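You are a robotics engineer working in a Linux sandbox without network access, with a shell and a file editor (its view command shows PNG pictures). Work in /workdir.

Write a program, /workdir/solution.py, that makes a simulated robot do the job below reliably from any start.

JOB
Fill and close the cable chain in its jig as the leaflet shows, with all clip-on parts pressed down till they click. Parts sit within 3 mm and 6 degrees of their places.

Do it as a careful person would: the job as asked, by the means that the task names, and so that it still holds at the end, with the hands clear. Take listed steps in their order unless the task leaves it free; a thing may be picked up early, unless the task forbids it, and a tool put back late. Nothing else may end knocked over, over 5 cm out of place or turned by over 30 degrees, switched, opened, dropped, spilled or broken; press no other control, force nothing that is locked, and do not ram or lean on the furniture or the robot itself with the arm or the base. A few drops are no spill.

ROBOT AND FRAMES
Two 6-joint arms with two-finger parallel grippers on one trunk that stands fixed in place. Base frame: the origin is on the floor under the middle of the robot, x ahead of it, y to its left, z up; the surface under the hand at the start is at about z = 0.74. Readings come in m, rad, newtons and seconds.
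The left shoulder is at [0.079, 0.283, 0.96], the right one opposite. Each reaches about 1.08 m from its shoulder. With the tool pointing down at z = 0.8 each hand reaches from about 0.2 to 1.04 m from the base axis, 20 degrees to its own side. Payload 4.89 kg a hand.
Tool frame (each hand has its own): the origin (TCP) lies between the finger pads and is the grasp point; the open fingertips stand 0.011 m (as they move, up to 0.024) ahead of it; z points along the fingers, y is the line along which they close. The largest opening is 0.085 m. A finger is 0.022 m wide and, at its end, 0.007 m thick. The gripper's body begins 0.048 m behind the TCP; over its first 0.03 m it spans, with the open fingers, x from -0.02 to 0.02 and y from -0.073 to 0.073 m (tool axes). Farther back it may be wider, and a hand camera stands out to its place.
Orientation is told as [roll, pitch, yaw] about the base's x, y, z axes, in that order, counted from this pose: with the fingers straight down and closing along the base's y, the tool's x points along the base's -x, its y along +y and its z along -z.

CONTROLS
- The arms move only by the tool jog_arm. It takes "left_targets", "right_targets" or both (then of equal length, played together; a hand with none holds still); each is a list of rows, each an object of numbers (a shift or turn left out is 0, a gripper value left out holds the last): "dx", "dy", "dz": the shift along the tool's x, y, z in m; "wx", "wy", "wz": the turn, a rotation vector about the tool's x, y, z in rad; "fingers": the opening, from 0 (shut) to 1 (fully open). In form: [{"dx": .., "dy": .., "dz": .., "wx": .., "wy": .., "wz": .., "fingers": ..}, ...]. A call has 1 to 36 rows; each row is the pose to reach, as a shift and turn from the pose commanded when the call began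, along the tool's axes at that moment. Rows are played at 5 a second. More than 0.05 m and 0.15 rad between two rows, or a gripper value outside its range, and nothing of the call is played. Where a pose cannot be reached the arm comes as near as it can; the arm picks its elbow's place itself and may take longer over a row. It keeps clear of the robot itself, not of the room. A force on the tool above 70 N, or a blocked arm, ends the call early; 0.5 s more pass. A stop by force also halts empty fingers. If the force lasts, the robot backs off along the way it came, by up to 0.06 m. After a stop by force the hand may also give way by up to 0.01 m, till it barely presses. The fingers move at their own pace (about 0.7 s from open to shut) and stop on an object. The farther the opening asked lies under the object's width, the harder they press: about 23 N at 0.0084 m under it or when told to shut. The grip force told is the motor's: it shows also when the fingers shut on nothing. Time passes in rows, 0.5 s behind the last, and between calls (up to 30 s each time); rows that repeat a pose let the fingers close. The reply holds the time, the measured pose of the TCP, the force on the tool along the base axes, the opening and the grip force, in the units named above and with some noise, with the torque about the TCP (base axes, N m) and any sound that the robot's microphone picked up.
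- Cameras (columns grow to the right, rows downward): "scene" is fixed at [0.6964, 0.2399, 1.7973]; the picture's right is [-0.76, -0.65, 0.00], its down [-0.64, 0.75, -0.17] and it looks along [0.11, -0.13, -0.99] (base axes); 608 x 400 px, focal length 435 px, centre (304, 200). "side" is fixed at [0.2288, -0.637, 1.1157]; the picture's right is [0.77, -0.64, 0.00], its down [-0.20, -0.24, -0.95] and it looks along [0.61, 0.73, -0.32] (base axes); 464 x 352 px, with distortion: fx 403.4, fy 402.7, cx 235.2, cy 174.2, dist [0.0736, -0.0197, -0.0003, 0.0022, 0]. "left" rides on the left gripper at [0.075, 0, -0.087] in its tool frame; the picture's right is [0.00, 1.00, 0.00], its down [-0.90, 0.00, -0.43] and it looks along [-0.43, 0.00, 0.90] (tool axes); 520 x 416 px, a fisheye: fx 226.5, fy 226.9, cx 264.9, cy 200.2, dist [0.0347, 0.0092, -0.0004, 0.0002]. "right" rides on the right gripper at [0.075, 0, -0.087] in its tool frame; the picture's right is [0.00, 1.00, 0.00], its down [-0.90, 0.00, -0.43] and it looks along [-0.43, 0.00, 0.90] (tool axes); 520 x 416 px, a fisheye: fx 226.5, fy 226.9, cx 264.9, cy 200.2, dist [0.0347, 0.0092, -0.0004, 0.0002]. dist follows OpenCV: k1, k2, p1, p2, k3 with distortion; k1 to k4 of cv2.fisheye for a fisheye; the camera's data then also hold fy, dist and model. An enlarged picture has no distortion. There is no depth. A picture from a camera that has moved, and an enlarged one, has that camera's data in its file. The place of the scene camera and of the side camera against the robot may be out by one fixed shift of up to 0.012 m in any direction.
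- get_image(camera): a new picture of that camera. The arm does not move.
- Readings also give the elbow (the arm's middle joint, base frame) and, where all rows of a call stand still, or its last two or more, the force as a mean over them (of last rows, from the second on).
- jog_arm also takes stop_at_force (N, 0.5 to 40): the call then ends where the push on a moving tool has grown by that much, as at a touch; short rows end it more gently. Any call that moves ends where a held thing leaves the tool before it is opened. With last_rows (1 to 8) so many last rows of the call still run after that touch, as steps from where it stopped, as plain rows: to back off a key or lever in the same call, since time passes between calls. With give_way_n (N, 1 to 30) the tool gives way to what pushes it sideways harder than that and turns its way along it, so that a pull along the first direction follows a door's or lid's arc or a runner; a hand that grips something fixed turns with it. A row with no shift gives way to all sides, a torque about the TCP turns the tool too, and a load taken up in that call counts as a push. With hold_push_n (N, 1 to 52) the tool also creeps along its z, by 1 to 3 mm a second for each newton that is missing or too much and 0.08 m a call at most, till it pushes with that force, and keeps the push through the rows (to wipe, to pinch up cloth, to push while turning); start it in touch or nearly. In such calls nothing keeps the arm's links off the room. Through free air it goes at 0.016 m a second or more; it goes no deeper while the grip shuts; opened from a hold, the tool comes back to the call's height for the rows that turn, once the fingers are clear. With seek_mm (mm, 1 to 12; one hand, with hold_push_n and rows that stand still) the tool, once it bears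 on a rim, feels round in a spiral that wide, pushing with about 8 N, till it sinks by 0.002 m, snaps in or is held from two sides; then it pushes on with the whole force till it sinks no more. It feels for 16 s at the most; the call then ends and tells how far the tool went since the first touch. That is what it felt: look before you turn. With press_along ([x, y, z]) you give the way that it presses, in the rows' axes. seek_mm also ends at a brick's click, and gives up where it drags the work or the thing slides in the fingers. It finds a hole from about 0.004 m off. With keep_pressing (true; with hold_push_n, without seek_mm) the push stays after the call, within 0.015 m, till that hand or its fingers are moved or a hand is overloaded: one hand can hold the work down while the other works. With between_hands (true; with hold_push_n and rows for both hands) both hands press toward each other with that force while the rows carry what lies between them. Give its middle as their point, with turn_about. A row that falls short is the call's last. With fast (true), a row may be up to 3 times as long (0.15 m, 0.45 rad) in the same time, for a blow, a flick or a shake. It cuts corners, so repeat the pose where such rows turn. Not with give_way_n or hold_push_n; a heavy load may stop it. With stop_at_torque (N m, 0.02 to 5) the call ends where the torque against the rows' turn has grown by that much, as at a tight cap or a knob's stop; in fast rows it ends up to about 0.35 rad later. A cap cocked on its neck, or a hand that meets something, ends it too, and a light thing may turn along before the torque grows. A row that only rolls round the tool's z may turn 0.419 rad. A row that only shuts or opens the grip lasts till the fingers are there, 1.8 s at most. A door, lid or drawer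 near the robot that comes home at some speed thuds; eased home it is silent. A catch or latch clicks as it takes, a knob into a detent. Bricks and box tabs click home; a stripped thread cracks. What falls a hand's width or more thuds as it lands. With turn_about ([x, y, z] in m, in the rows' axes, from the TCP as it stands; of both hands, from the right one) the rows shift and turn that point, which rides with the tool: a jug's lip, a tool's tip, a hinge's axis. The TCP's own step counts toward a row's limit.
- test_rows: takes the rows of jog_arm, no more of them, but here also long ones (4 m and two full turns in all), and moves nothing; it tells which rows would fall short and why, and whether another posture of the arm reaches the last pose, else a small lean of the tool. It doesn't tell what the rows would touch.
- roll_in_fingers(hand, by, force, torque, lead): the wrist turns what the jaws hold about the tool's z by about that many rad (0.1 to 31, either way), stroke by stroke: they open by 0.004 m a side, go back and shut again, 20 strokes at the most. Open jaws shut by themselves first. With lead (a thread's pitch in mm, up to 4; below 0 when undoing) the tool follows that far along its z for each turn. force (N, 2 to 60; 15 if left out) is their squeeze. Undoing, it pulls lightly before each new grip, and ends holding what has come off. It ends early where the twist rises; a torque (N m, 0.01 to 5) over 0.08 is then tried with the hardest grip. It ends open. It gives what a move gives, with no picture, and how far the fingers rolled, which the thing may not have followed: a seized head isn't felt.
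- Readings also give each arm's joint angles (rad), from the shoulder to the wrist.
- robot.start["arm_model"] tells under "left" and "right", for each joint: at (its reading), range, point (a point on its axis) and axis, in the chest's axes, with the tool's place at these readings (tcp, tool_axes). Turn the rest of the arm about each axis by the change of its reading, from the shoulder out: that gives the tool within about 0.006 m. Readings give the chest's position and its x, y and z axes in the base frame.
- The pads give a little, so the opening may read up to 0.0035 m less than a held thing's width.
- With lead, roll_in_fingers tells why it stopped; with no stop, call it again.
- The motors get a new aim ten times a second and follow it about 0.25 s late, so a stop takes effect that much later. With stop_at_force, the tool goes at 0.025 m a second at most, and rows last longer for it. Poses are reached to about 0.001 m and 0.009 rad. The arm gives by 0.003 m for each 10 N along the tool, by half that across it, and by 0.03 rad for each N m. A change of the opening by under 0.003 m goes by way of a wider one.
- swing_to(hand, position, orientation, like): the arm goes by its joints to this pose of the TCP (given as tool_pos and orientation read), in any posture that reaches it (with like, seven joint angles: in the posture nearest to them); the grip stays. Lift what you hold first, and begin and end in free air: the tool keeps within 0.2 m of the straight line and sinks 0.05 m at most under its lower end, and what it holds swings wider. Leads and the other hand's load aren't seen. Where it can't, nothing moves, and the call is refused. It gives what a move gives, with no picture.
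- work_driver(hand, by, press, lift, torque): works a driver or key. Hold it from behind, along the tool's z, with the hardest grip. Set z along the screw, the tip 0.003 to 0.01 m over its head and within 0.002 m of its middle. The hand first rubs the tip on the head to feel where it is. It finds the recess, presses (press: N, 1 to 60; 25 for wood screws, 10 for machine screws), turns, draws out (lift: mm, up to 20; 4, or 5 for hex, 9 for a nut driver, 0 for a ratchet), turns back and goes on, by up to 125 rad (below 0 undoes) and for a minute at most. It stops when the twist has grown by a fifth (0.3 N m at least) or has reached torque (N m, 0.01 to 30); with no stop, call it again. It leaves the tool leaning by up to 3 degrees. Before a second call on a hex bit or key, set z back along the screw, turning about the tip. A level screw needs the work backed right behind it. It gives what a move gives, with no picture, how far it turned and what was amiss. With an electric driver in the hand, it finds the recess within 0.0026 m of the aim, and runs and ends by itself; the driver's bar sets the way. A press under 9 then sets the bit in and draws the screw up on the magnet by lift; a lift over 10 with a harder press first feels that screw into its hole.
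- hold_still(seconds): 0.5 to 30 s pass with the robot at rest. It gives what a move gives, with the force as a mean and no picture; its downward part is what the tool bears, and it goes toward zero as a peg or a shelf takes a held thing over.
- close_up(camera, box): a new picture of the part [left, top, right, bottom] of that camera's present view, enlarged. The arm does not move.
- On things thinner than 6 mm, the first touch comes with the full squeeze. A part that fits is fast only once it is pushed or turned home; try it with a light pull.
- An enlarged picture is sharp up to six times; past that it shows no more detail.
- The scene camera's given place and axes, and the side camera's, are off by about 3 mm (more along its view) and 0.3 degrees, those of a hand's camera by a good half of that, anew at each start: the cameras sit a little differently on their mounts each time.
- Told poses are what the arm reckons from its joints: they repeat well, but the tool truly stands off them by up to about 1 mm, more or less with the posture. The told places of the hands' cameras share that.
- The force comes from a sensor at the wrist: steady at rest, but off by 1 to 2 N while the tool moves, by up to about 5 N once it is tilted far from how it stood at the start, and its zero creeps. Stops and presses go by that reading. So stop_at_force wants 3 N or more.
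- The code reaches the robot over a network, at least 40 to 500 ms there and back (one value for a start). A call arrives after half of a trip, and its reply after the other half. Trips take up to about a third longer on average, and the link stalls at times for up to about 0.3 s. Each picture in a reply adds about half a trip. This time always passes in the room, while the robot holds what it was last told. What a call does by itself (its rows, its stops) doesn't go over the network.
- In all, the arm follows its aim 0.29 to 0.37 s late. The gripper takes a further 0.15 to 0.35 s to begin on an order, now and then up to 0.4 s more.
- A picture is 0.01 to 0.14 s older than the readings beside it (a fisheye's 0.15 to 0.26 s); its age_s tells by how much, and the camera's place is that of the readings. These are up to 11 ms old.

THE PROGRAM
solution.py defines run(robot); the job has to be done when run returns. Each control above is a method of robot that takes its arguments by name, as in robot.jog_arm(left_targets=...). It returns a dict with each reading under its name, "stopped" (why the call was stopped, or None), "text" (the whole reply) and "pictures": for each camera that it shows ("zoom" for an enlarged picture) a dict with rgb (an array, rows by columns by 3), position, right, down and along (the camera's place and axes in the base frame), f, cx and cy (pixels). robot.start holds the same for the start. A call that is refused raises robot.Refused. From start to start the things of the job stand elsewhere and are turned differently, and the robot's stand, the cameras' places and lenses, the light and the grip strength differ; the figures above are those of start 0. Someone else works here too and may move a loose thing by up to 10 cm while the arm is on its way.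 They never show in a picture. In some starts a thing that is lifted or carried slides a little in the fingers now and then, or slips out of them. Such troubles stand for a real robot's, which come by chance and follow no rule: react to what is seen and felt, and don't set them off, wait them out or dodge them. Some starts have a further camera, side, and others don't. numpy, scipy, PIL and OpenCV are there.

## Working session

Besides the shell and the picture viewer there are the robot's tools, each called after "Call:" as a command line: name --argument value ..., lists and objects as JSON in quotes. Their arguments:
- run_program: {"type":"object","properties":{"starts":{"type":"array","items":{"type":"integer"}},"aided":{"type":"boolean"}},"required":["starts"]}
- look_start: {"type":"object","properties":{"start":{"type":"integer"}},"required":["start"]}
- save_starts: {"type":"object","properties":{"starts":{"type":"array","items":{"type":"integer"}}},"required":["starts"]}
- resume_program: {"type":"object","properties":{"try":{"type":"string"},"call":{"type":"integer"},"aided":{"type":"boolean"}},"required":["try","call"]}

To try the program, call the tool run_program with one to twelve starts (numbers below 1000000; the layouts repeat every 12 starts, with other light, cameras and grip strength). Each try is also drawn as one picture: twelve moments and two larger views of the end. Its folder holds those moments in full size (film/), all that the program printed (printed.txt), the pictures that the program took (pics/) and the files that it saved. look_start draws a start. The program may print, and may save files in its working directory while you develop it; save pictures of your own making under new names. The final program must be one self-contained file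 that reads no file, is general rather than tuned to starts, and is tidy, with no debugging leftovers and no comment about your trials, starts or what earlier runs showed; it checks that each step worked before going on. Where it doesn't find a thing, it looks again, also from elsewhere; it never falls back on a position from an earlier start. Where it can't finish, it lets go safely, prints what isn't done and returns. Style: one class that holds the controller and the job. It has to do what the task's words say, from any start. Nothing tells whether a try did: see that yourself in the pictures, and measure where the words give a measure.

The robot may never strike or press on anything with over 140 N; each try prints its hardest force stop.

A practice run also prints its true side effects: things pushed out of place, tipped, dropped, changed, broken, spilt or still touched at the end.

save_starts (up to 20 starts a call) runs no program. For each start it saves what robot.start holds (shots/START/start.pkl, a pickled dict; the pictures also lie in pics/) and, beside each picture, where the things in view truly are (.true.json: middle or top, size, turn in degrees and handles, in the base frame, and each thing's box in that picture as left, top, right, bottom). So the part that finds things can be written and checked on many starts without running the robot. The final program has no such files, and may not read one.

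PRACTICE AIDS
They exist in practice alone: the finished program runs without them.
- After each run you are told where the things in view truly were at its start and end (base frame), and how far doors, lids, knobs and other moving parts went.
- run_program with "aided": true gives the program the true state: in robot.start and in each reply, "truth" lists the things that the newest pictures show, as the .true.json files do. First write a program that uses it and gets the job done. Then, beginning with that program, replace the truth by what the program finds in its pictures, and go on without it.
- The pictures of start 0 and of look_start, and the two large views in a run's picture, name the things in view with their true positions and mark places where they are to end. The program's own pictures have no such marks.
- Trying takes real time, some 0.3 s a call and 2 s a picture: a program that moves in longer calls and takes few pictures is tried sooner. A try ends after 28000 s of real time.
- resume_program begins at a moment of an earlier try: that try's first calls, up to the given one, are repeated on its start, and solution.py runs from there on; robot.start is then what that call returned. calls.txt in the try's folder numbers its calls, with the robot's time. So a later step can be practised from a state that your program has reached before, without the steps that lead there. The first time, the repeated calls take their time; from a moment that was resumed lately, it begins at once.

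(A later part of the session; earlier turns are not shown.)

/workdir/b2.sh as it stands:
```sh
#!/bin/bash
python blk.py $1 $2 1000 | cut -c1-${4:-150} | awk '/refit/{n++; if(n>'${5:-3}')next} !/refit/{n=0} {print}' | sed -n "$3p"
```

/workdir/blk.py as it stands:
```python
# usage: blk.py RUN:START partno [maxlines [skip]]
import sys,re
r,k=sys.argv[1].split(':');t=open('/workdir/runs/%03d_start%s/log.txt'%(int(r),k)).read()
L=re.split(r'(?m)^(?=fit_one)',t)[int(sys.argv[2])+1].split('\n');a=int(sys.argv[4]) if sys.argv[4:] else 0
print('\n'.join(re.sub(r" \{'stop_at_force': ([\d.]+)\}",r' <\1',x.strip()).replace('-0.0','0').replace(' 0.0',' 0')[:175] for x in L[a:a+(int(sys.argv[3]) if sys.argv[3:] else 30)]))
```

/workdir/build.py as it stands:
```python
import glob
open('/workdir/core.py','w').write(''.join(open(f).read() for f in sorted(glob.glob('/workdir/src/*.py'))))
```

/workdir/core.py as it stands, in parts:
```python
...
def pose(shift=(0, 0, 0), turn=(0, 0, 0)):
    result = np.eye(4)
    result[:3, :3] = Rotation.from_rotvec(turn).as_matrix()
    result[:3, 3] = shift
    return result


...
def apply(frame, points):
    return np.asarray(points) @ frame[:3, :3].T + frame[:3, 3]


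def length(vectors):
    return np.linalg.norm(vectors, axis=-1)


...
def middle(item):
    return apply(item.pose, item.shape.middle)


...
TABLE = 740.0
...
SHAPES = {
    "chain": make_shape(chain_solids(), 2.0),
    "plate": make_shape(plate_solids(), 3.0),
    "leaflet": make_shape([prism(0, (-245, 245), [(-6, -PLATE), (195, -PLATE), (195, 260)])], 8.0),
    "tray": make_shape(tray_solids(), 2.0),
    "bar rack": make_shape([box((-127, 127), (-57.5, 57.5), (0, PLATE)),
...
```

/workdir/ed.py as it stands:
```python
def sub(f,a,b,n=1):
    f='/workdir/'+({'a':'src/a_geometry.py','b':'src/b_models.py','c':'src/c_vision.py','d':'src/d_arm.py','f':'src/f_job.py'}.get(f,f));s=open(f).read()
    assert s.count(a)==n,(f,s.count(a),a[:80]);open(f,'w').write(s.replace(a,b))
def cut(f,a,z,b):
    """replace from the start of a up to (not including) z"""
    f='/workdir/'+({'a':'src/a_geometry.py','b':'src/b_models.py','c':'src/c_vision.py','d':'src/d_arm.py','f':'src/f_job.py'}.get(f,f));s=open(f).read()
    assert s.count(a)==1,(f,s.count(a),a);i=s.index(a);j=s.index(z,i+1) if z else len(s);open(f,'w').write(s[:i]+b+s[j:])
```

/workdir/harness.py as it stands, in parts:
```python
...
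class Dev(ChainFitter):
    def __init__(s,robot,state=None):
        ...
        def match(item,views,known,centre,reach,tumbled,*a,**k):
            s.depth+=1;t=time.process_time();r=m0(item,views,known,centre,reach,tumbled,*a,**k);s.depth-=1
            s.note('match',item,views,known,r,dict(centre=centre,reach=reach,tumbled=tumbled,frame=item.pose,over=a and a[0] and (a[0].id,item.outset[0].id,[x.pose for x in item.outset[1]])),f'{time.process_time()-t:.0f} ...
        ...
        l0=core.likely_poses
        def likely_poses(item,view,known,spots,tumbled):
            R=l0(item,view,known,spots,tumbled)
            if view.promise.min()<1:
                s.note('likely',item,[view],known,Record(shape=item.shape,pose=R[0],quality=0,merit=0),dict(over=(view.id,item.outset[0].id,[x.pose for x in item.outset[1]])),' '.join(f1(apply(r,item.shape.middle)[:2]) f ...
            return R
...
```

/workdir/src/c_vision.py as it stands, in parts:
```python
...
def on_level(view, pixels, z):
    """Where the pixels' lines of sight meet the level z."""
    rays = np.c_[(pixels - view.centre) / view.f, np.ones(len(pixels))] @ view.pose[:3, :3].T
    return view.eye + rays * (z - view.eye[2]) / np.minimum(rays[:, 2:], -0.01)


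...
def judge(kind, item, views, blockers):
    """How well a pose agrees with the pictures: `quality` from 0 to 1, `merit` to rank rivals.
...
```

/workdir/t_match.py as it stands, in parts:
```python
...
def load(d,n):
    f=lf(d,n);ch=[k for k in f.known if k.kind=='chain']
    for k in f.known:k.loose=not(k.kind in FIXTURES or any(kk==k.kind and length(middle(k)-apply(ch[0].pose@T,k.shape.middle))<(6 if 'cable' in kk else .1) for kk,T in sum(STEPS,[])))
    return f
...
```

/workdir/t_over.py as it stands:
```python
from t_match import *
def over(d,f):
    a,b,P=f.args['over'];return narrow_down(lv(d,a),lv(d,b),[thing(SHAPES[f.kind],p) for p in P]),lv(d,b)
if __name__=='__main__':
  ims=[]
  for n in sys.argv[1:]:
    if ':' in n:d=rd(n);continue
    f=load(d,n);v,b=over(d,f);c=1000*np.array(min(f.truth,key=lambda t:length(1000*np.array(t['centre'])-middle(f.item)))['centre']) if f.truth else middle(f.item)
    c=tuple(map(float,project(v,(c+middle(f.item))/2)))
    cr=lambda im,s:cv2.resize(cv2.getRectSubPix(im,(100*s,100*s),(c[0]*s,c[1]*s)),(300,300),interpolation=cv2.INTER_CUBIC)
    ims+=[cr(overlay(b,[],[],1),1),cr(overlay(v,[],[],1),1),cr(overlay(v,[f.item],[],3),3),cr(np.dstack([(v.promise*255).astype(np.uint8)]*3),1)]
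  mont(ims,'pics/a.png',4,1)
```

View /workdir/pics/a.png

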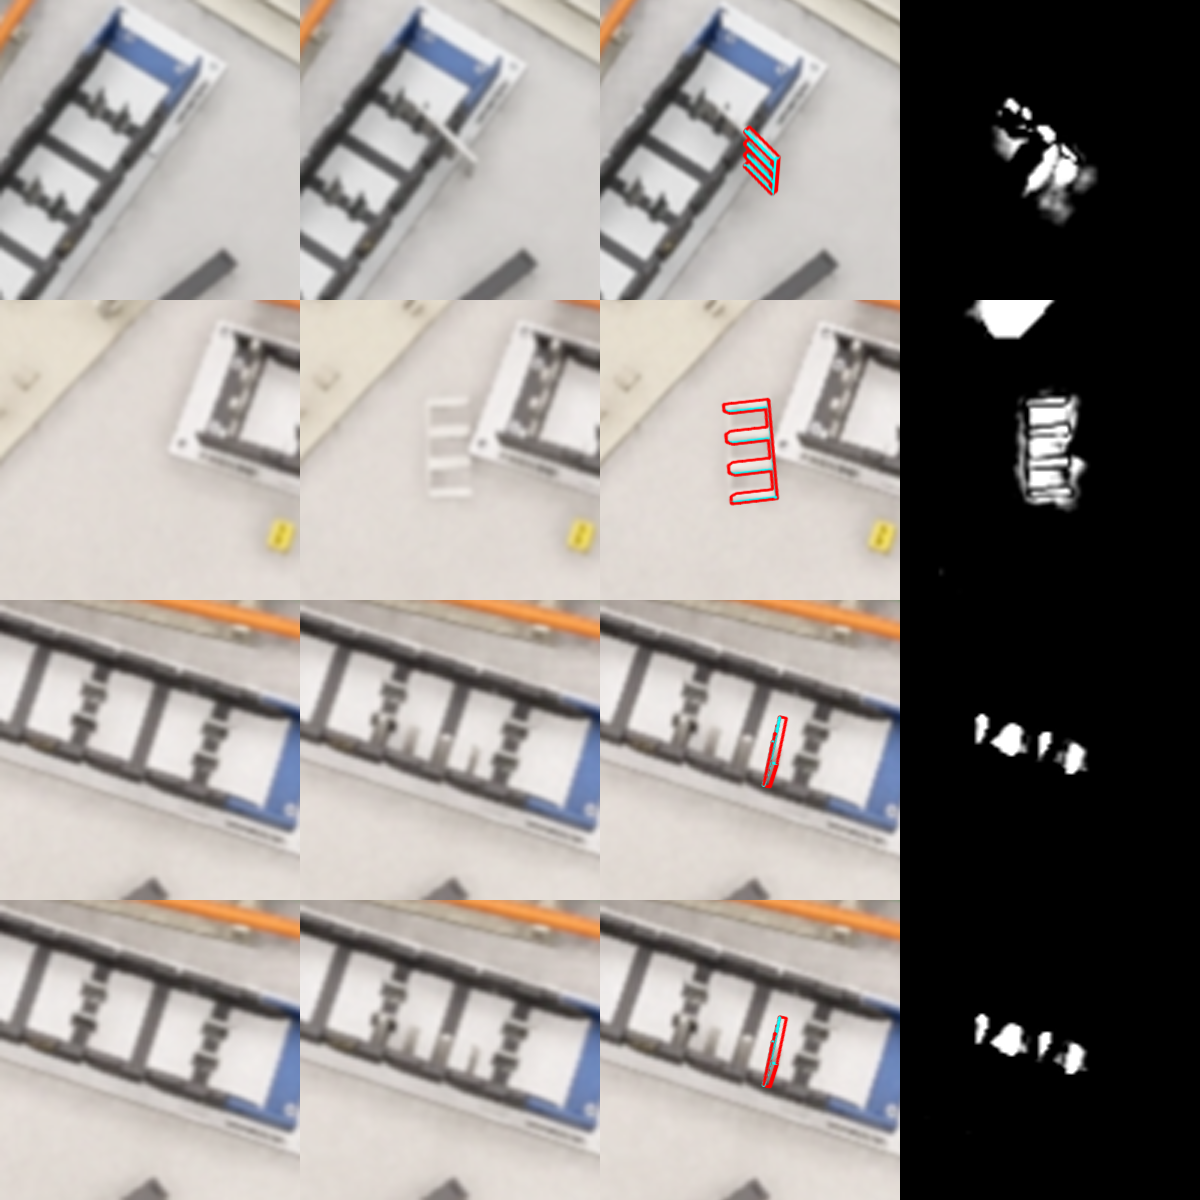

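```bash
cd /workdir && python - <<'E'
from ed import *
sub('c','''def likely_poses(item,''','''def centred(item, view):
    """A thing's pose, shifted to the middle of the nearby places where the view may show it."""
    points, centre = on_level(view, np.argwhere(view.promise > 0.5)[:, ::-1], TABLE + 22), middle(item)
    for _ in range(4):
        centre = np.vstack([centre, points[length(points - centre) < 1.6 * item.shape.radius]]).mean(0)
    return pose(centre - middle(item)) @ item.pose


def likely_poses(item,''')
E
python build.py; cat > t_cen.py <<'E'
from t_over import *
import re
for d in sorted(glob.glob('runs/022_*')):
    t=open(d+'/log.txt').read();o=[]
    for m in re.finditer(r'likely#(\d+)',t):
        f=load(d,m[1])
        if 'cable' in f.kind:continue
        nxt=[x for x in re.finditer(r'match#(\d+) '+f.kind+r' q(\S+) .* P',t[m.end():m.end()+30000]) if float(x[2])>.58][0]
        c=middle(load(d,nxt[1]).item)
        v,b=over(d,f);p=apply(centred(f.item,v),f.item.shape.middle)
        o.append(f"{f.kind[:4]} {length((middle(f.item)-c)[:2]):.0f}>{length((p-c)[:2]):.0f}")
    print(*o,sep=' | ')
E
python t_cen.py; ./b2.sh 22:45 9 '1,200' 170 1 | grep -v 'ERR?' | grep -v survey
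```

```text
sepa 10>4 | sepa 9>5 | blac 1>7 | blue 11>11 | comb 15>9 | cros 5>8 | cros 4>22 | cros 18>11 | cros 32>20 | mark 2>2
sepa 3>18 | sepa 11>5 | sepa 21>6 | comb 34>18 | cros 4>10 | cros 19>3 | cros 6>7 | mark 3>11
sepa 1>19 | blac 2>31 | cros 1>29 | cros 4>4 | mark 2>5
sepa 4>6 | comb 3>6 | comb 37>5 | comb 37>6 | comb 37>5 | comb 37>5 | comb 17>7 | cros 7>35 | cros 4>7 | cros 22>6 | cros 33>7 | cros 27>8 | cros 3>30
fit_one comb  c369 t825 real782 cpu136 MB229
advance comb  c369
refit#271 tray q0.61 m2012 [869.7 252.5 740.0][0 0 -22.2] moved [-1.6 0.4 0][0.0 0 0]
match#272 comb q0.80 m274 [937.8 177.4 748.1][0 0 67.6] 11s P1.00 ERR [0.8 -0.6 0.1] yaw -112.0 tilt 0
pick_up comb stand 5.1 c378
take comb left cost 0+0.1 w5.0/17.0 tilt 0 tip[0.0 19.5 19.0] c378
refit#273 comb q0.86 m82 [937.8 177.5 748.1][0 0 67.8] moved [0 0.1 0][0 0 0.1] ERR [0.8 -0.5 0.1] yaw -112.0 tilt 0
shut w4.8 F[1.2 0.6 -0.2]
set_down comb left cost 0+0.1 w5.0/17.0 tilt 0 tip[0.0 19.5 19.0] c386
c387 left [749.6 72.6 860.4][0 0 -21.5] F[1.8 1.9 -0.7] w0.0  stopped in row 12 (left hand): the held thing left the tool; the commanded pose is now the measured one
Trying again: the comb slipped out of the fingers.
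check_chain c387
refit#274 chain q0.86 m2883 [869.0 -100.4 748.6][0.8 0 -90.0] moved [-1.3 -0.2 0.5][0 -0.7 0]
advance comb  c395
likely#275 comb q0.00 m0 [815.1 103.7 750.5][-115.0 90.0 0] [807.5 120.0] [775.0 102.5] [820.0 130.0] [937.5 182.5] ERR [-2.5 -1.0 8.5] yaw 109.0 tilt 90
refit#276 tray q0.67 m1000 [870.6 251.3 740.0][0 0 -22.1] moved [0.9 -1.3 0][0 0 0.1]
match#277 comb q0.74 m368 [803.7 137.0 744.8][-172.2 87.0 120.1] 10s P0.63 ERR [0.5 -0.6 1.9] yaw 109.0 tilt 90
pick_up comb seat 8.5 c404
take comb right cost 3.3+1.5 w35.7/47.7 tilt 33 tip[1.9 0 17.1] c404
refit#278 comb q0.63 m55 [804.8 134.2 744.0][172.3 -87.1 -59.9] moved [1.2 -2.9 -0.8][-0.1 0 0] ERR [1.7 -3.5 1.1] yaw 109.0 tilt 90
shut w35.7 F[2.4 0 2.6]
insert comb right cost 2.5+1.5 w35.7/39.2 tilt 60 tip[1.9 0 17.1]  c414
DROPPED at row 26
Trying again: the comb slipped out of the fingers.
check_chain c415
refit#279 chain q0.79 m2404 [868.9 -100.1 747.2][0.4 -0.1 -89.9] moved [-1.3 0.1 -0.9][-0.1 -0.4 0.1]
advance comb  c421
match#282 comb q0.40 m-35 [831.0 -139.0 810.9][-179.0 31.6 -179.1] 12s P0.64 ERR [-3.5 -0.2 27.6] yaw -179.0 tilt 34
match#283 comb q0.05 m-71 [813.7 -127.7 796.2][-156.8 -6.7 179.9] 12s P0.00 ERR [-32.2 4.2 11.8] yaw -179.0 tilt 34
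refit#284 tray q0.66 m2052 [869.5 252.7 740.0][0 0 -22.1] moved [-1.1 1.4 0][0.0 0 0]
refit#286 tray q0.49 m1431 [870.6 252.9 740.0][0 0 -21.9] moved [1.1 0.2 0][0.0 0 0.2]
pick_up comb pass to seat 6.4 c456
take comb left cost 0.6+0.5 w5.0/17.0 tilt 29 tip[0.0 32.6 12.8] c456
shut w0.0 F[-0.7 0.7 1.1]
Trying again: the fingers did not close on the comb as they should.
check_chain c464
refit#289 chain q0.82 m2660 [869.1 -100.2 748.5][0.7 0 -90.1] moved [-1.1 0 0.4][0 -0.7 0]
advance comb  c472
refit#290 tray q0.47 m1453 [871.0 252.6 740.0][0 0 -22.0] moved [1.5 0 0][0.0 0 0.1]
match#293 comb q0.35 m-10 [830.9 -133.6 818.3][-175.9 5.2 -179.9] 13s P0.44 ERR [-11.5 4.2 32.4] yaw -179.0 tilt 34
match#295 comb q0.31 m-77 [839.4 -138.3 757.7][0.8 6.2 0.8] 12s P0.61 ERR [-2.7 0.5 7.6] yaw -179.0 tilt 34
refit#297 tray q0.46 m1917 [869.8 252.5 739.9][0 0 -22.1] moved [0.3 -0.1 0][0.0 0 0]
refit#299 tray q0.47 m1709 [870.5 252.0 740.0][0 0 -21.8] moved [1.0 -0.7 0][0 0 0.3]
match#305 comb q0.24 m9 [807.8 -129.1 782.3][-178.7 -1.2 0.4] 13s P0.00 ERR [-35.8 10.3 -3.7] yaw -179.0 tilt 34
refit#326 cable rack q0.33 m37 [1032.1 -100.6 740.0][0 0 95.1] moved [-0.1 -0.2 0][0 0 0.1]
Trying again: the comb is nowhere to be seen.
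check_chain c593
refit#334 chain q0.84 m2713 [869.5 -100.4 748.1][0.9 -0.1 -90.0] moved [-0.8 -0.2 0][-0.1 -0.9 0]
advance comb  c601
match#337 comb q0.40 m-8 [833.8 -140.3 808.0][-177.6 -28.4 0.4] 13s P0.65 ERR [-1.6 -0.4 24.1] yaw -179.0 tilt 34
match#338 comb q0.37 m-49 [834.7 -138.9 803.6][-177.8 -30.5 -2.3] 13s P0.64 ERR [-0.1 0.5 20.1] yaw -179.0 tilt 34
match#339 comb q0.45 m0 [853.2 -137.9 787.4][178.3 22.2 0.8] 13s P0.50 ERR [2.4 0.5 2.7] yaw -179.0 tilt 34
refit#340 tray q0.70 m2040 [869.6 252.8 739.9][0 0 -22.2] moved [0.1 0.1 0][0.0 0 -0.1]
refit#362 cable rack q0.34 m313 [1032.4 -102.2 740.0][0 0 94.8] moved [0.2 -1.8 0][0 0 -0.1]
refit#364 cable rack q0.25 m303 [1030.6 -101.2 740.0][0 0 93.7] moved [-1.5 -0.8 0][0 0 -1.3]
Trying again: the comb is nowhere to be seen.
check_chain c711
refit#376 chain q0.85 m2800 [869.3 -100.4 748.5][0.8 -0.1 -90.0] moved [-1.0 -0.2 0.4][-0.1 -0.8 0]
advance comb  c719
match#379 comb q0.88 m55 [834.1 -138.7 752.6][0.6 32.9 1.8] 12s P0.69 ERR [-0.1 0.5 -0.3] yaw -179.0 tilt 34
pick_up comb fetch 22.9 c734
take comb right cost 2.0+5.2 w31.0/34.5 tilt 21 tip[5.4 -29.3 32.8] c734
refit#380 comb q0.77 m34 [833.8 -138.6 752.8][0.5 32.9 1.8] moved [-0.3 0.1 0.2][-0.1 0 0] ERR [-0.4 0.5 -0.1] yaw -179.0 tilt 34
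shut w10.5 F[4.0 0.5 -1.0]
Trying again: the fingers did not close on the comb as they should.
check_chain c742
refit#381 chain q0.85 m2706 [868.6 -100.8 748.5][0.6 -0.1 -90.0] moved [-1.7 -0.6 0.4][-0.1 -0.6 0]
advance comb  c748
likely#383 comb q0.00 m0 [858.0 -133.0 789.0][90.0 0 -91.7] [840.0 -132.5] [942.5 180.0] [900.0 175.0] [845.0 -130.0] ERR [-3.0 16.5 21.0] yaw -178.0 tilt 34
match#384 comb q0.34 m-47 [845.5 -149.2 805.1][178.3 -5.9 3.9] 13s P0.56 ERR [4.4 -0.7 19.2] yaw -178.0 tilt 34
match#385 comb q0.60 m89 [853.1 -150.3 783.3][175.4 -32.8 -178.3] 12s P0.59 ERR [0.3 -0.2 0.3] yaw -178.0 tilt 34
match#386 comb q0.88 m262 [833.6 -148.0 754.1][4.5 32.9 1.5] 13s P0.72 ERR [0.4 -0.1 1.2] yaw -178.0 tilt 34
pick_up comb seat 10.5 c782
take comb right cost 0.8+7.1 w35.7/47.7 tilt 18 tip[-0.4 0 30.1] c782
refit#387 comb q0.93 m83 [833.3 -147.8 754.1][-4.5 -32.9 -178.4] moved [-0.3 0.2 0][0 0 0] ERR [0.1 0 1.1] yaw -178.0 tilt 34
shut w35.7 F[0.0 -0.9 -1.8]
insert comb right cost 0.4+7.1 w35.7/40.7 tilt 15 tip[-0.4 0 30.1]  c790
refit#388 comb q0.87 m184 [870.7 -260.7 819.8][0.6 1.1 -89.9] moved [0 -0.1 0.3][0.6 -1.0 -0.1] ERR [-0.5 -0.1 0.8] yaw -90.0 tilt 1
c799 right [868.4 -266.5 803.6][0.6 -14.0 89.5] F[-0.6 0.2 -0.9] w35.7 <5 FORCE
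c800 right [868.4 -266.5 803.6][0.6 -14.0 89.5] F[0.1 0.5 -0.8] w35.7 <12 FORCE
ended at [0.9 -1.8 0.4][-0.1 -0.4 -0.4] clicked False
refit#393 chain q0.83 m560 [868.4 -101.7 748.1][0 -0.3 -89.9] moved [-1.6 -1.4 0.1][-0.3 0.1 0.1]
MISFIT comb [-1.3 -0.5 -1.1] 1.0
```

```bash
cd /workdir && python - <<'E'
from ed import *
cut('c','def centred(item, view):','def likely_poses(item,','')
E
python build.py; cat > t_four.py <<'E'
from t_over import *
for n in sys.argv[1:]:
    if ':' in n:d=rd(n);continue
    F=[load(d,k) for k in n.split('+')];f=F[-1];a=f.args;it=Record(kind=f.kind,shape=SHAPES[f.kind],pose=a['frame'])
    t=time.process_time();r=core.match(it,sum((x.views for x in F),[]),f.known,a['centre'],45,True,over(d,f)[0] if a.get('over') else None)
    def err(p):
        e=[apply(p,it.shape.middle)-1000*np.array(t['centre']) for t in f.truth];return f1(min(e,key=length)) if e and min(map(length,e))<40 else '?'
    print(f"{d[5:]} #{n} {f.kind} old q{f.quality:.2f} {err(f.pose)} | new q{r.quality:.2f} m{r.merit:.0f} {sh(r.pose)} {err(r.pose)} {time.process_time()-t:.0f}s",*[f'{judge(f.kind,r,[v],f.known).quality:.2f}' for x in F for v in x.views],flush=True)
E
(python t_four.py 22:43 281 22:45 281 282 281+282 282+283 336 336+337 337+338 338+339 384 384+385 > /tmp/e0.txt 2>&1 & python t_four.py 21:30 327+328 328+329 445+446 446+447 22:45 442+443 443+444 444+445 > /tmp/e1.txt 2>&1; wait); cat /tmp/e0.txt /tmp/e1.txt;  ./b2.sh 22:45 13 '1,200' 170 2 | grep -v ' chain q'
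```

```text
022_start43 #281 comb old q0.27 [-27.4 -6.0 -11.7] | new q0.31 m1 [800.0 -206.2 779.9][-174.3 -7.9 -0.4] [-27.6 -13.4 -7.9] 11s 0.59 0.43
022_start45 #281 comb old q0.05 ? | new q0.18 m-9 [808.5 -198.3 799.8][90.0 0.0 -0.1] ? 12s 0.79 0.61
022_start45 #282 comb old q0.40 [-3.5 -0.2 27.6] | new q0.01 m-42 [808.3 -146.0 745.8][-0.2 -30.3 0.0] ? 12s 0.87 0.26
022_start45 #281+282 comb old q0.40 [-3.5 -0.2 27.6] | new q-0.14 m-157 [808.5 -155.4 748.1][0.7 -12.6 0.3] ? 22s 0.34 0.39 0.38 0.29
022_start45 #282+283 comb old q0.05 [-32.2 4.2 11.8] | new q-0.05 m-118 [807.9 -181.3 746.1][1.3 -13.7 -0.2] ? 21s 0.56 0.33 0.20 0.46
022_start45 #336 comb old q0.04 ? | new q0.07 m-14 [805.8 -213.2 780.1][-178.0 -6.3 -0.4] ? 11s 0.34 0.71
022_start45 #336+337 comb old q0.40 [-1.6 -0.4 24.1] | new q0.10 m-66 [807.9 -149.3 746.4][-0.3 -12.7 0.1] ? 22s 0.35 0.49 0.56 0.37
022_start45 #337+338 comb old q0.37 [-0.1 0.5 20.1] | new q0.05 m-60 [807.8 -155.8 746.5][-0.1 11.6 -179.9] ? 22s 0.58 0.38 0.30 0.56
022_start45 #338+339 comb old q0.45 [2.4 0.5 2.7] | new q0.04 m-79 [807.9 -158.7 747.4][-0.5 13.0 180.0] ? 22s 0.29 0.54 0.45 0.40
022_start45 #384 comb old q0.34 [4.4 -0.7 19.2] | new q0.16 m-69 [809.8 -120.8 743.8][-2.8 -3.4 -0.6] ? 11s 0.45 0.50
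022_start45 #384+385 comb old q0.60 [0.3 -0.2 0.3] | new q0.04 m-24 [807.9 -99.5 748.0][0.1 -9.7 -0.0] ? 22s 0.56 0.54 0.29 0.49
021_start30 #327+328 crossbar old q0.56 [1.7 8.5 2.6] | new q0.41 m235 [863.3 -190.5 760.8][-145.2 -81.0 -50.2] [1.1 18.9 -7.0] 23s 0.69 0.79 0.69 0.79
021_start30 #328+329 crossbar old q0.50 [-0.2 1.2 -1.0] | new q0.54 m385 [857.1 -208.8 772.3][-158.7 -58.0 -34.5] [-5.7 1.3 2.3] 22s 0.63 0.76 0.66 0.73
021_start30 #445+446 crossbar old q0.46 [-4.2 9.7 1.9] | new q0.50 m172 [863.0 -178.2 770.5][128.5 90.0 110.9] [1.8 31.0 3.5] 22s 0.62 0.57 0.62 0.57
021_start30 #446+447 crossbar old q0.55 [-3.1 -1.5 2.9] | new q0.41 m269 [852.5 -208.1 770.9][134.4 74.9 119.9] [-8.7 1.5 2.8] 21s 0.75 0.72 0.60 0.79
022_start45 #442+443 crossbar old q0.47 [-0.3 0.2 -0.1] | new q0.46 m731 [619.5 3.3 735.6][7.8 0.0 -94.6] [-0.3 0.3 -0.4] 16s 0.87 0.93 0.85 0.93
022_start45 #443+444 crossbar old q0.55 [-0.6 0.2 -0.0] | new q0.47 m741 [619.4 3.2 735.8][7.8 -0.0 -94.6] [-0.4 0.2 -0.2] 16s 0.85 0.93 0.90 0.92
022_start45 #444+445 crossbar old q0.52 [-0.4 0.3 -0.0] | new q0.50 m753 [619.3 3.3 736.0][7.5 0.6 -94.4] [-0.5 0.3 -0.0] 15s 0.92 0.91 0.86 0.94
fit_one crossbar  c990 t2703 real3281 cpu1125 MB483
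advance crossbar  c990
refit#431 bar rack q0.80 m931 [799.3 -401.4 740.0][0.0 0 -179.9] moved [1.6 1.1 0][0.0 0 0.4]
match#432 crossbar q0.83 m363 [723.5 -555.7 740.1][0.0 0 160.4] 1s P1.00 ERR [-1.5 -3.7 0.2] yaw 160.0 tilt 0
pick_up crossbar seat 0.2 c999
take crossbar right cost 0.1+0.1 w19.8/31.8 tilt 0 tip[0.0 0 5.1] c999
refit#433 crossbar q0.91 m174 [724.9 -552.0 740.0][0 0 160.5] moved [1.4 3.7 -0.1][0.0 0 0.1] ERR [-0.1 0 0.1] yaw 160.0 tilt 0
shut w19.9 F[0.7 -0.5 -1.8]
insert crossbar right cost 0+0.1 w19.8/24.8 tilt 0 tip[0.0 0 5.1]  c1007
DROPPED at row 5
Trying again: the crossbar slipped out of the fingers.
check_chain c1008
advance crossbar  c1014
likely#435 crossbar q0.00 m0 [745.0 -522.5 748.0][0.0 0 164.7] [745.0 -522.5] [742.5 -540.0] [752.5 670.0] [592.5 592.5] ERR [-7.0 -1.5 8.1] yaw -12.0 tilt 180
refit#436 bar rack q0.52 m882 [799.2 -401.4 740.0][0.0 0 -180.0] moved [-0.1 0 0][0 0 -0.1]
match#437 crossbar q0.78 m350 [750.9 -520.3 752.8][179.9 -4.3 -12.3] 7s P0.93 ERR [-0.6 0.6 0.7] yaw -12.0 tilt 180
pick_up crossbar tip over 16.8 c1023
take crossbar right cost 2.7+3.4 w19.8/31.8 tilt 60 tip[0.0 2.3 1.2] c1023
refit#438 crossbar q0.82 m147 [750.4 -522.4 752.9][-179.9 4.3 167.6] moved [-0.5 -2.2 0.1][0.0 0 -0.1] ERR [-1.2 -1.5 0.8] yaw -12.0 tilt 180
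shut w19.9 F[-0.4 -1.4 -0.5]
set_down crossbar right cost 1.1+3.4 w19.8/31.8 tilt 30 tip[0.0 2.3 1.2] c1031
refit#439 crossbar q0.80 m146 [670.9 0.3 861.9][-94.9 0.1 -90.4] moved [-3.6 0 4.7][-0.1 4.9 0.2] ERR [4.0 0.2 -0.6] yaw 85.0 tilt 90
c1035 right [646.8 -0.4 804.1][-0.4 -34.9 0.2] F[0.9 0.3 -0.2] w19.9 <3.5 FORCE
advance crossbar  c1037
match#440 crossbar q0.23 m44 [632.8 2.0 737.1][7.5 -1.5 -94.8] 9s P0.75 ERR [13.0 -0.8 1.1] yaw 86.0 tilt 8
likely#441 crossbar q0.00 m0 [617.5 0 748.0][0.0 0 82.4] [617.5 0] [617.5 -2.5] [670.0 0] [752.5 670.0] ERR [-1.5 -3.0 12.1] yaw 86.0 tilt 8
match#442 crossbar q0.50 m300 [619.5 3.5 735.2][-7.4 -1.3 85.6] 8s P0.94 ERR [-0.3 0.4 -0.8] yaw 86.0 tilt 8
match#443 crossbar q0.47 m291 [619.5 3.0 735.9][-8.0 1.6 85.1] 10s P0.95 ERR [-0.3 0.2 -0.1] yaw 86.0 tilt 8
match#444 crossbar q0.55 m318 [619.1 3.2 735.9][7.3 0.3 -94.5] 9s P0.94 ERR [-0.6 0.2 0] yaw 86.0 tilt 8
match#445 crossbar q0.52 m304 [619.4 3.3 735.9][-7.7 -0.2 85.5] 9s P0.94 ERR [-0.4 0.3 0] yaw 86.0 tilt 8
match#446 crossbar q0.59 m244 [617.1 4.0 753.4][172.5 2.5 85.1] 9s P0.94 ERR [-1.2 0.7 5.3] yaw 86.0 tilt 8
match#447 crossbar q0.49 m298 [619.4 3.3 735.6][7.7 0.8 -94.5] 9s P0.94 ERR [-0.5 0.3 -0.4] yaw 86.0 tilt 8
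pick_up crossbar pass to seat 8.7 c1085
take crossbar right cost 0.4+1.3 w19.8/31.8 tilt 23 tip[0.0 -35.8 11.0] c1085
refit#448 crossbar q0.84 m131 [617.2 3.8 753.4][-172.4 -2.5 -94.9] moved [0.1 -0.2 0.1][0 0 0] ERR [-1.0 0.5 5.4] yaw 86.0 tilt 8
shut w19.9 F[0.8 -1.2 -1.1]
hand_over crossbar pass to seat 8.7 c1093
refit#449 crossbar q0.80 m142 [670.2 1.2 865.1][-90.4 0.8 11.8] moved [-0.1 0.1 1.2][-0.1 0.6 0.1] ERR [1.0 -4.8 -0.9] yaw -166.0 tilt 90
refit#450 crossbar q0.72 m189 [670.7 0.2 864.7][-88.5 0.8 13.3] moved [0.3 -1.1 -0.3][1.9 0.5 1.5] ERR [1.3 -5.9 -1.2] yaw -166.0 tilt 90
shut w19.9 F[2.2 2.2 2.4]
insert crossbar left cost 1.1+0.3 w19.8/24.8 tilt 30 tip[0.0 8.6 2.2]  c1108
refit#451 crossbar q0.66 m60 [869.8 -49.3 824.7][0.9 0.2 -89.5] moved [0.2 0.2 -2.0][0.0 -0.8 -0.1] ERR [-0.3 -0.4 -4.2] yaw 91.0 tilt 178
refit#452 crossbar q0.64 m58 [870.8 -50.4 793.3][0 -0.4 -90.3] moved [-0.3 0 -1.4][0.2 -0.9 -0.1] ERR [-0.2 -0.3 -4.6] yaw 90.0 tilt 178
c1116 left [867.8 -50.8 804.1][0.0 -29.3 -0.3] F[1.6 0.5 2.8] w19.9 <5 FORCE
refit#456 crossbar q0.66 m60 [869.1 -50.7 825.4][0.1 0.4 -89.8] moved [0.2 0.2 -2.0][0.1 -0.8 -0.1] ERR [-0.9 0.3 -3.6] yaw 90.0 tilt 178
review_hold left  c1120
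refit#457 crossbar q0.47 m69 [868.0 -51.5 824.7][-1.6 -0.4 -90.7] moved [1.1 -0.8 0.1][1.1 1.7 0.5] ERR [-1.9 -0.5 -4.2] yaw 90.0 tilt 178
refit#458 crossbar q0.23 m-78 [864.4 -51.0 841.4][26.0 0.4 -90.1] moved [3.6 -0.1 -5.9][0.0 8.4 0.3] ERR [-8.2 0 11.9] yaw 90.0 tilt 178
c1130 left [868.1 -51.3 803.2][1.5 -30.2 -0.3] F[1.7 0.6 1.7] w19.9 <5 FORCE
refit#469 crossbar q0.65 m57 [870.0 -49.9 794.7][-0.3 -0.1 -90.1] moved [-0.8 0.3 -0.8][0 -1.4 -0.6] ERR [-0.9 0.1 -3.2] yaw 90.0 tilt 178
c1133 left [868.8 -51.4 803.5][1.7 -30.1 -0.4] F[1.5 0.8 3.0] w19.9 <5 FORCE
refit#471 crossbar q0.66 m57 [870.7 -50.1 794.6][-0.2 0.1 -89.9] moved [-0.9 0.3 -0.7][0 -1.4 -0.6] ERR [-1.3 -1.1 -3.4] yaw 90.0 tilt 178
c1138 left [867.6 -51.1 803.4][1.0 -30.2 -0.1] F[1.9 0.7 2.6] w19.9 <5 FORCE
refit#475 crossbar q0.64 m54 [868.9 -50.0 794.5][-0.4 -0.1 -89.6] moved [-0.9 0.4 -0.7][-0.1 -1.4 -0.5] ERR [-1.0 0 -3.5] yaw 91.0 tilt 178
c1143 left [867.2 -51.6 803.8][1.3 -29.8 -0.3] F[1.4 1.6 2.2] w19.9 <5 FORCE
refit#479 crossbar q0.66 m58 [869.4 -51.8 794.5][0.3 0.1 -90.0] moved [-0.9 0.3 -0.6][0 -1.4 -0.5] ERR [-0.6 -0.8 -3.4] yaw 90.0 tilt 178
c1148 left [867.2 -50.5 804.0][1.1 -29.4 -0.2] F[2.4 0 3.2] w19.9 <5 FORCE
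refit#483 crossbar q0.65 m57 [869.2 -48.8 794.3][0.3 0.1 -90.1] moved [-0.9 0.3 -0.6][0 -1.5 -0.5] ERR [-0.8 -0.8 -3.6] yaw 90.0 tilt 178
c1153 left [869.4 -50.2 803.7][1.0 -29.8 0.2] F[1.4 0.6 2.4] w19.9 <5 FORCE
refit#487 crossbar q0.65 m56 [870.3 -49.7 794.3][-0.3 0.2 -89.7] moved [-0.8 0.4 -0.8][0 -1.4 -0.6] ERR [-0.7 -0.7 -3.6] yaw 91.0 tilt 178
c1158 left [866.2 -50.6 803.4][1.2 -29.9 0.1] F[1.4 1.0 2.8] w19.9 <5 FORCE
Trying again: the crossbar does not go into its seat.
set_down crossbar  c1160
refit#491 crossbar q0.61 m53 [670.9 -0.2 825.9][0.5 -0.1 -89.9] moved [-1.3 0.2 -0.3][0 -2.1 -0.4] ERR [-0.1 -0.2 -3.0] yaw 91.0 tilt 178
c1164 left [668.5 0.2 766.8][0.8 -28.8 0.3] F[1.5 1.2 2.0] w19.9 <3.5 FORCE
check_chain c1166
advance crossbar  c1174
match#493 crossbar q0.82 m368 [670.1 0.9 752.1][180.0 0 90.9] 1s P0.99
pick_up crossbar fetch 16.9 c1183
take crossbar left cost 0.3+1.3 w21.0/33.0 tilt 0 tip[0.4 0 11.0] c1183
refit#494 crossbar q0.80 m149 [670.4 0.8 752.2][180.0 0 90.8] moved [0.3 -0.1 0.1][0.0 0 -0.1]
shut w19.9 F[2.7 1.4 3.8]
set_down crossbar left cost 0.3+1.3 w21.0/33.0 tilt 0 tip[0.4 0 11.0] c1193
refit#495 crossbar q0.73 m118 [670.6 -0.6 831.0][178.7 0.1 55.6] moved [-0.4 0.4 1.2][-0.1 -1.3 1.0] ERR [0.7 -0.7 -1.1] yaw 56.0 tilt 179
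c1197 left [670.9 0.4 765.2][0.4 1.4 -33.6] F[2.1 0.9 1.8] w19.9 <3.5 FORCE
advance crossbar  c1199
match#496 crossbar q0.89 m409 [670.5 1.0 752.2][180.0 0 56.5] 1s P1.00 ERR [0.5 0 0.2] yaw 57.0 tilt 180
pick_up crossbar pass 12.6 c1208
take crossbar right cost 1.4+1.8 w19.8/31.8 tilt 30 tip[0.0 15.0 7.1] c1208
refit#497 crossbar q0.90 m187 [670.1 0.8 752.3][180.0 0 56.6] moved [-0.4 -0.2 0.1][0 0 0.2] ERR [0.1 -0.2 0.2] yaw 57.0 tilt 180
shut w19.9 F[0.8 -0.7 -0.9]
hand_over crossbar pass 12.6 c1218
refit#498 crossbar q0.83 m161 [670.7 1.2 891.3][88.6 -23.3 177.1] moved [-1.4 0.1 0.7][-0.2 2.6 0.3] ERR [0.1 0.3 0.4] yaw 177.0 tilt 86
refit#499 crossbar q0.78 m247 [670.4 0.6 890.9][86.9 -23.2 176.9] moved [-0.2 -0.6 -0.2][1.6 -0.2 -0.8] ERR [-0.2 -0.3 0.2] yaw 177.0 tilt 86
shut w19.9 F[1.1 0.3 0.8]
set_down crossbar left cost 0.8+0.6 w19.8/31.8 tilt 30 tip[0.0 -19.7 6.9] c1233
refit#500 crossbar q0.80 m128 [669.9 -0.2 820.5][-1.9 -0.1 -112.8] moved [0.1 0.1 -0.3][0.1 2.0 -0.1] ERR [0.1 -0.3 -0.4] yaw -113.0 tilt 1
c1237 left [662.4 3.1 768.1][0.4 28.2 -22.8] F[3.5 0.2 0.2] w19.9 <3.5 FORCE
advance crossbar  c1239
match#501 crossbar q0.79 m435 [669.5 0.4 740.1][0 0 -112.8] 9s P1.00 ERR [-0.5 0.4 0.2] yaw -113.0 tilt 0
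pick_up crossbar seat 2.1 c1248
take crossbar right cost 0+0.1 w19.8/31.8 tilt 0 tip[0.0 0 5.1] c1248
refit#502 crossbar q0.89 m168 [669.6 0.4 740.0][-0.1 0 -112.7] moved [0.1 0 -0.1][0.0 0.1 0] ERR [-0.4 0.4 0.1] yaw -113.0 tilt 0
shut w19.9 F[1.3 -1.9 -1.8]
insert crossbar right cost 0+0.1 w19.8/24.8 tilt 0 tip[0.0 0 5.1]  c1256
refit#503 crossbar q0.70 m110 [870.4 -150.1 821.1][0.1 -0.1 -90.0] moved [-0.2 0 0][0 0 0] ERR [0.4 -0.1 0.2] yaw -90.0 tilt 0
refit#504 crossbar q0.69 m107 [869.6 -149.9 794.3][-0.3 -0.1 -90.0] moved [0.3 0 -0.6][0.0 0.5 0] ERR [-0.4 0.1 0.4] yaw -90.0 tilt 0
c1262 right [869.6 -149.8 806.1][0.1 -0.3 0] F[1.0 -0.2 -0.6] w19.9 <5 heard: snap FORCE
ended at [-0.4 -0.7 1.3][-0.2 0.1 0.1] clicked True
refit#507 crossbar q0.80 m137 [870.6 -149.9 778.0][0.3 0 -90.0] moved [0.6 0.3 0.9][0 -0.3 0.1] ERR [0.6 0.1 0.1] yaw -90.0 tilt 0
MISFIT crossbar [-0.2 1.3 0.9] 0.2
```

```bash
cd /workdir && python look.py 22:45 442a 282a 386a 379a
```

```text
(no output)
```

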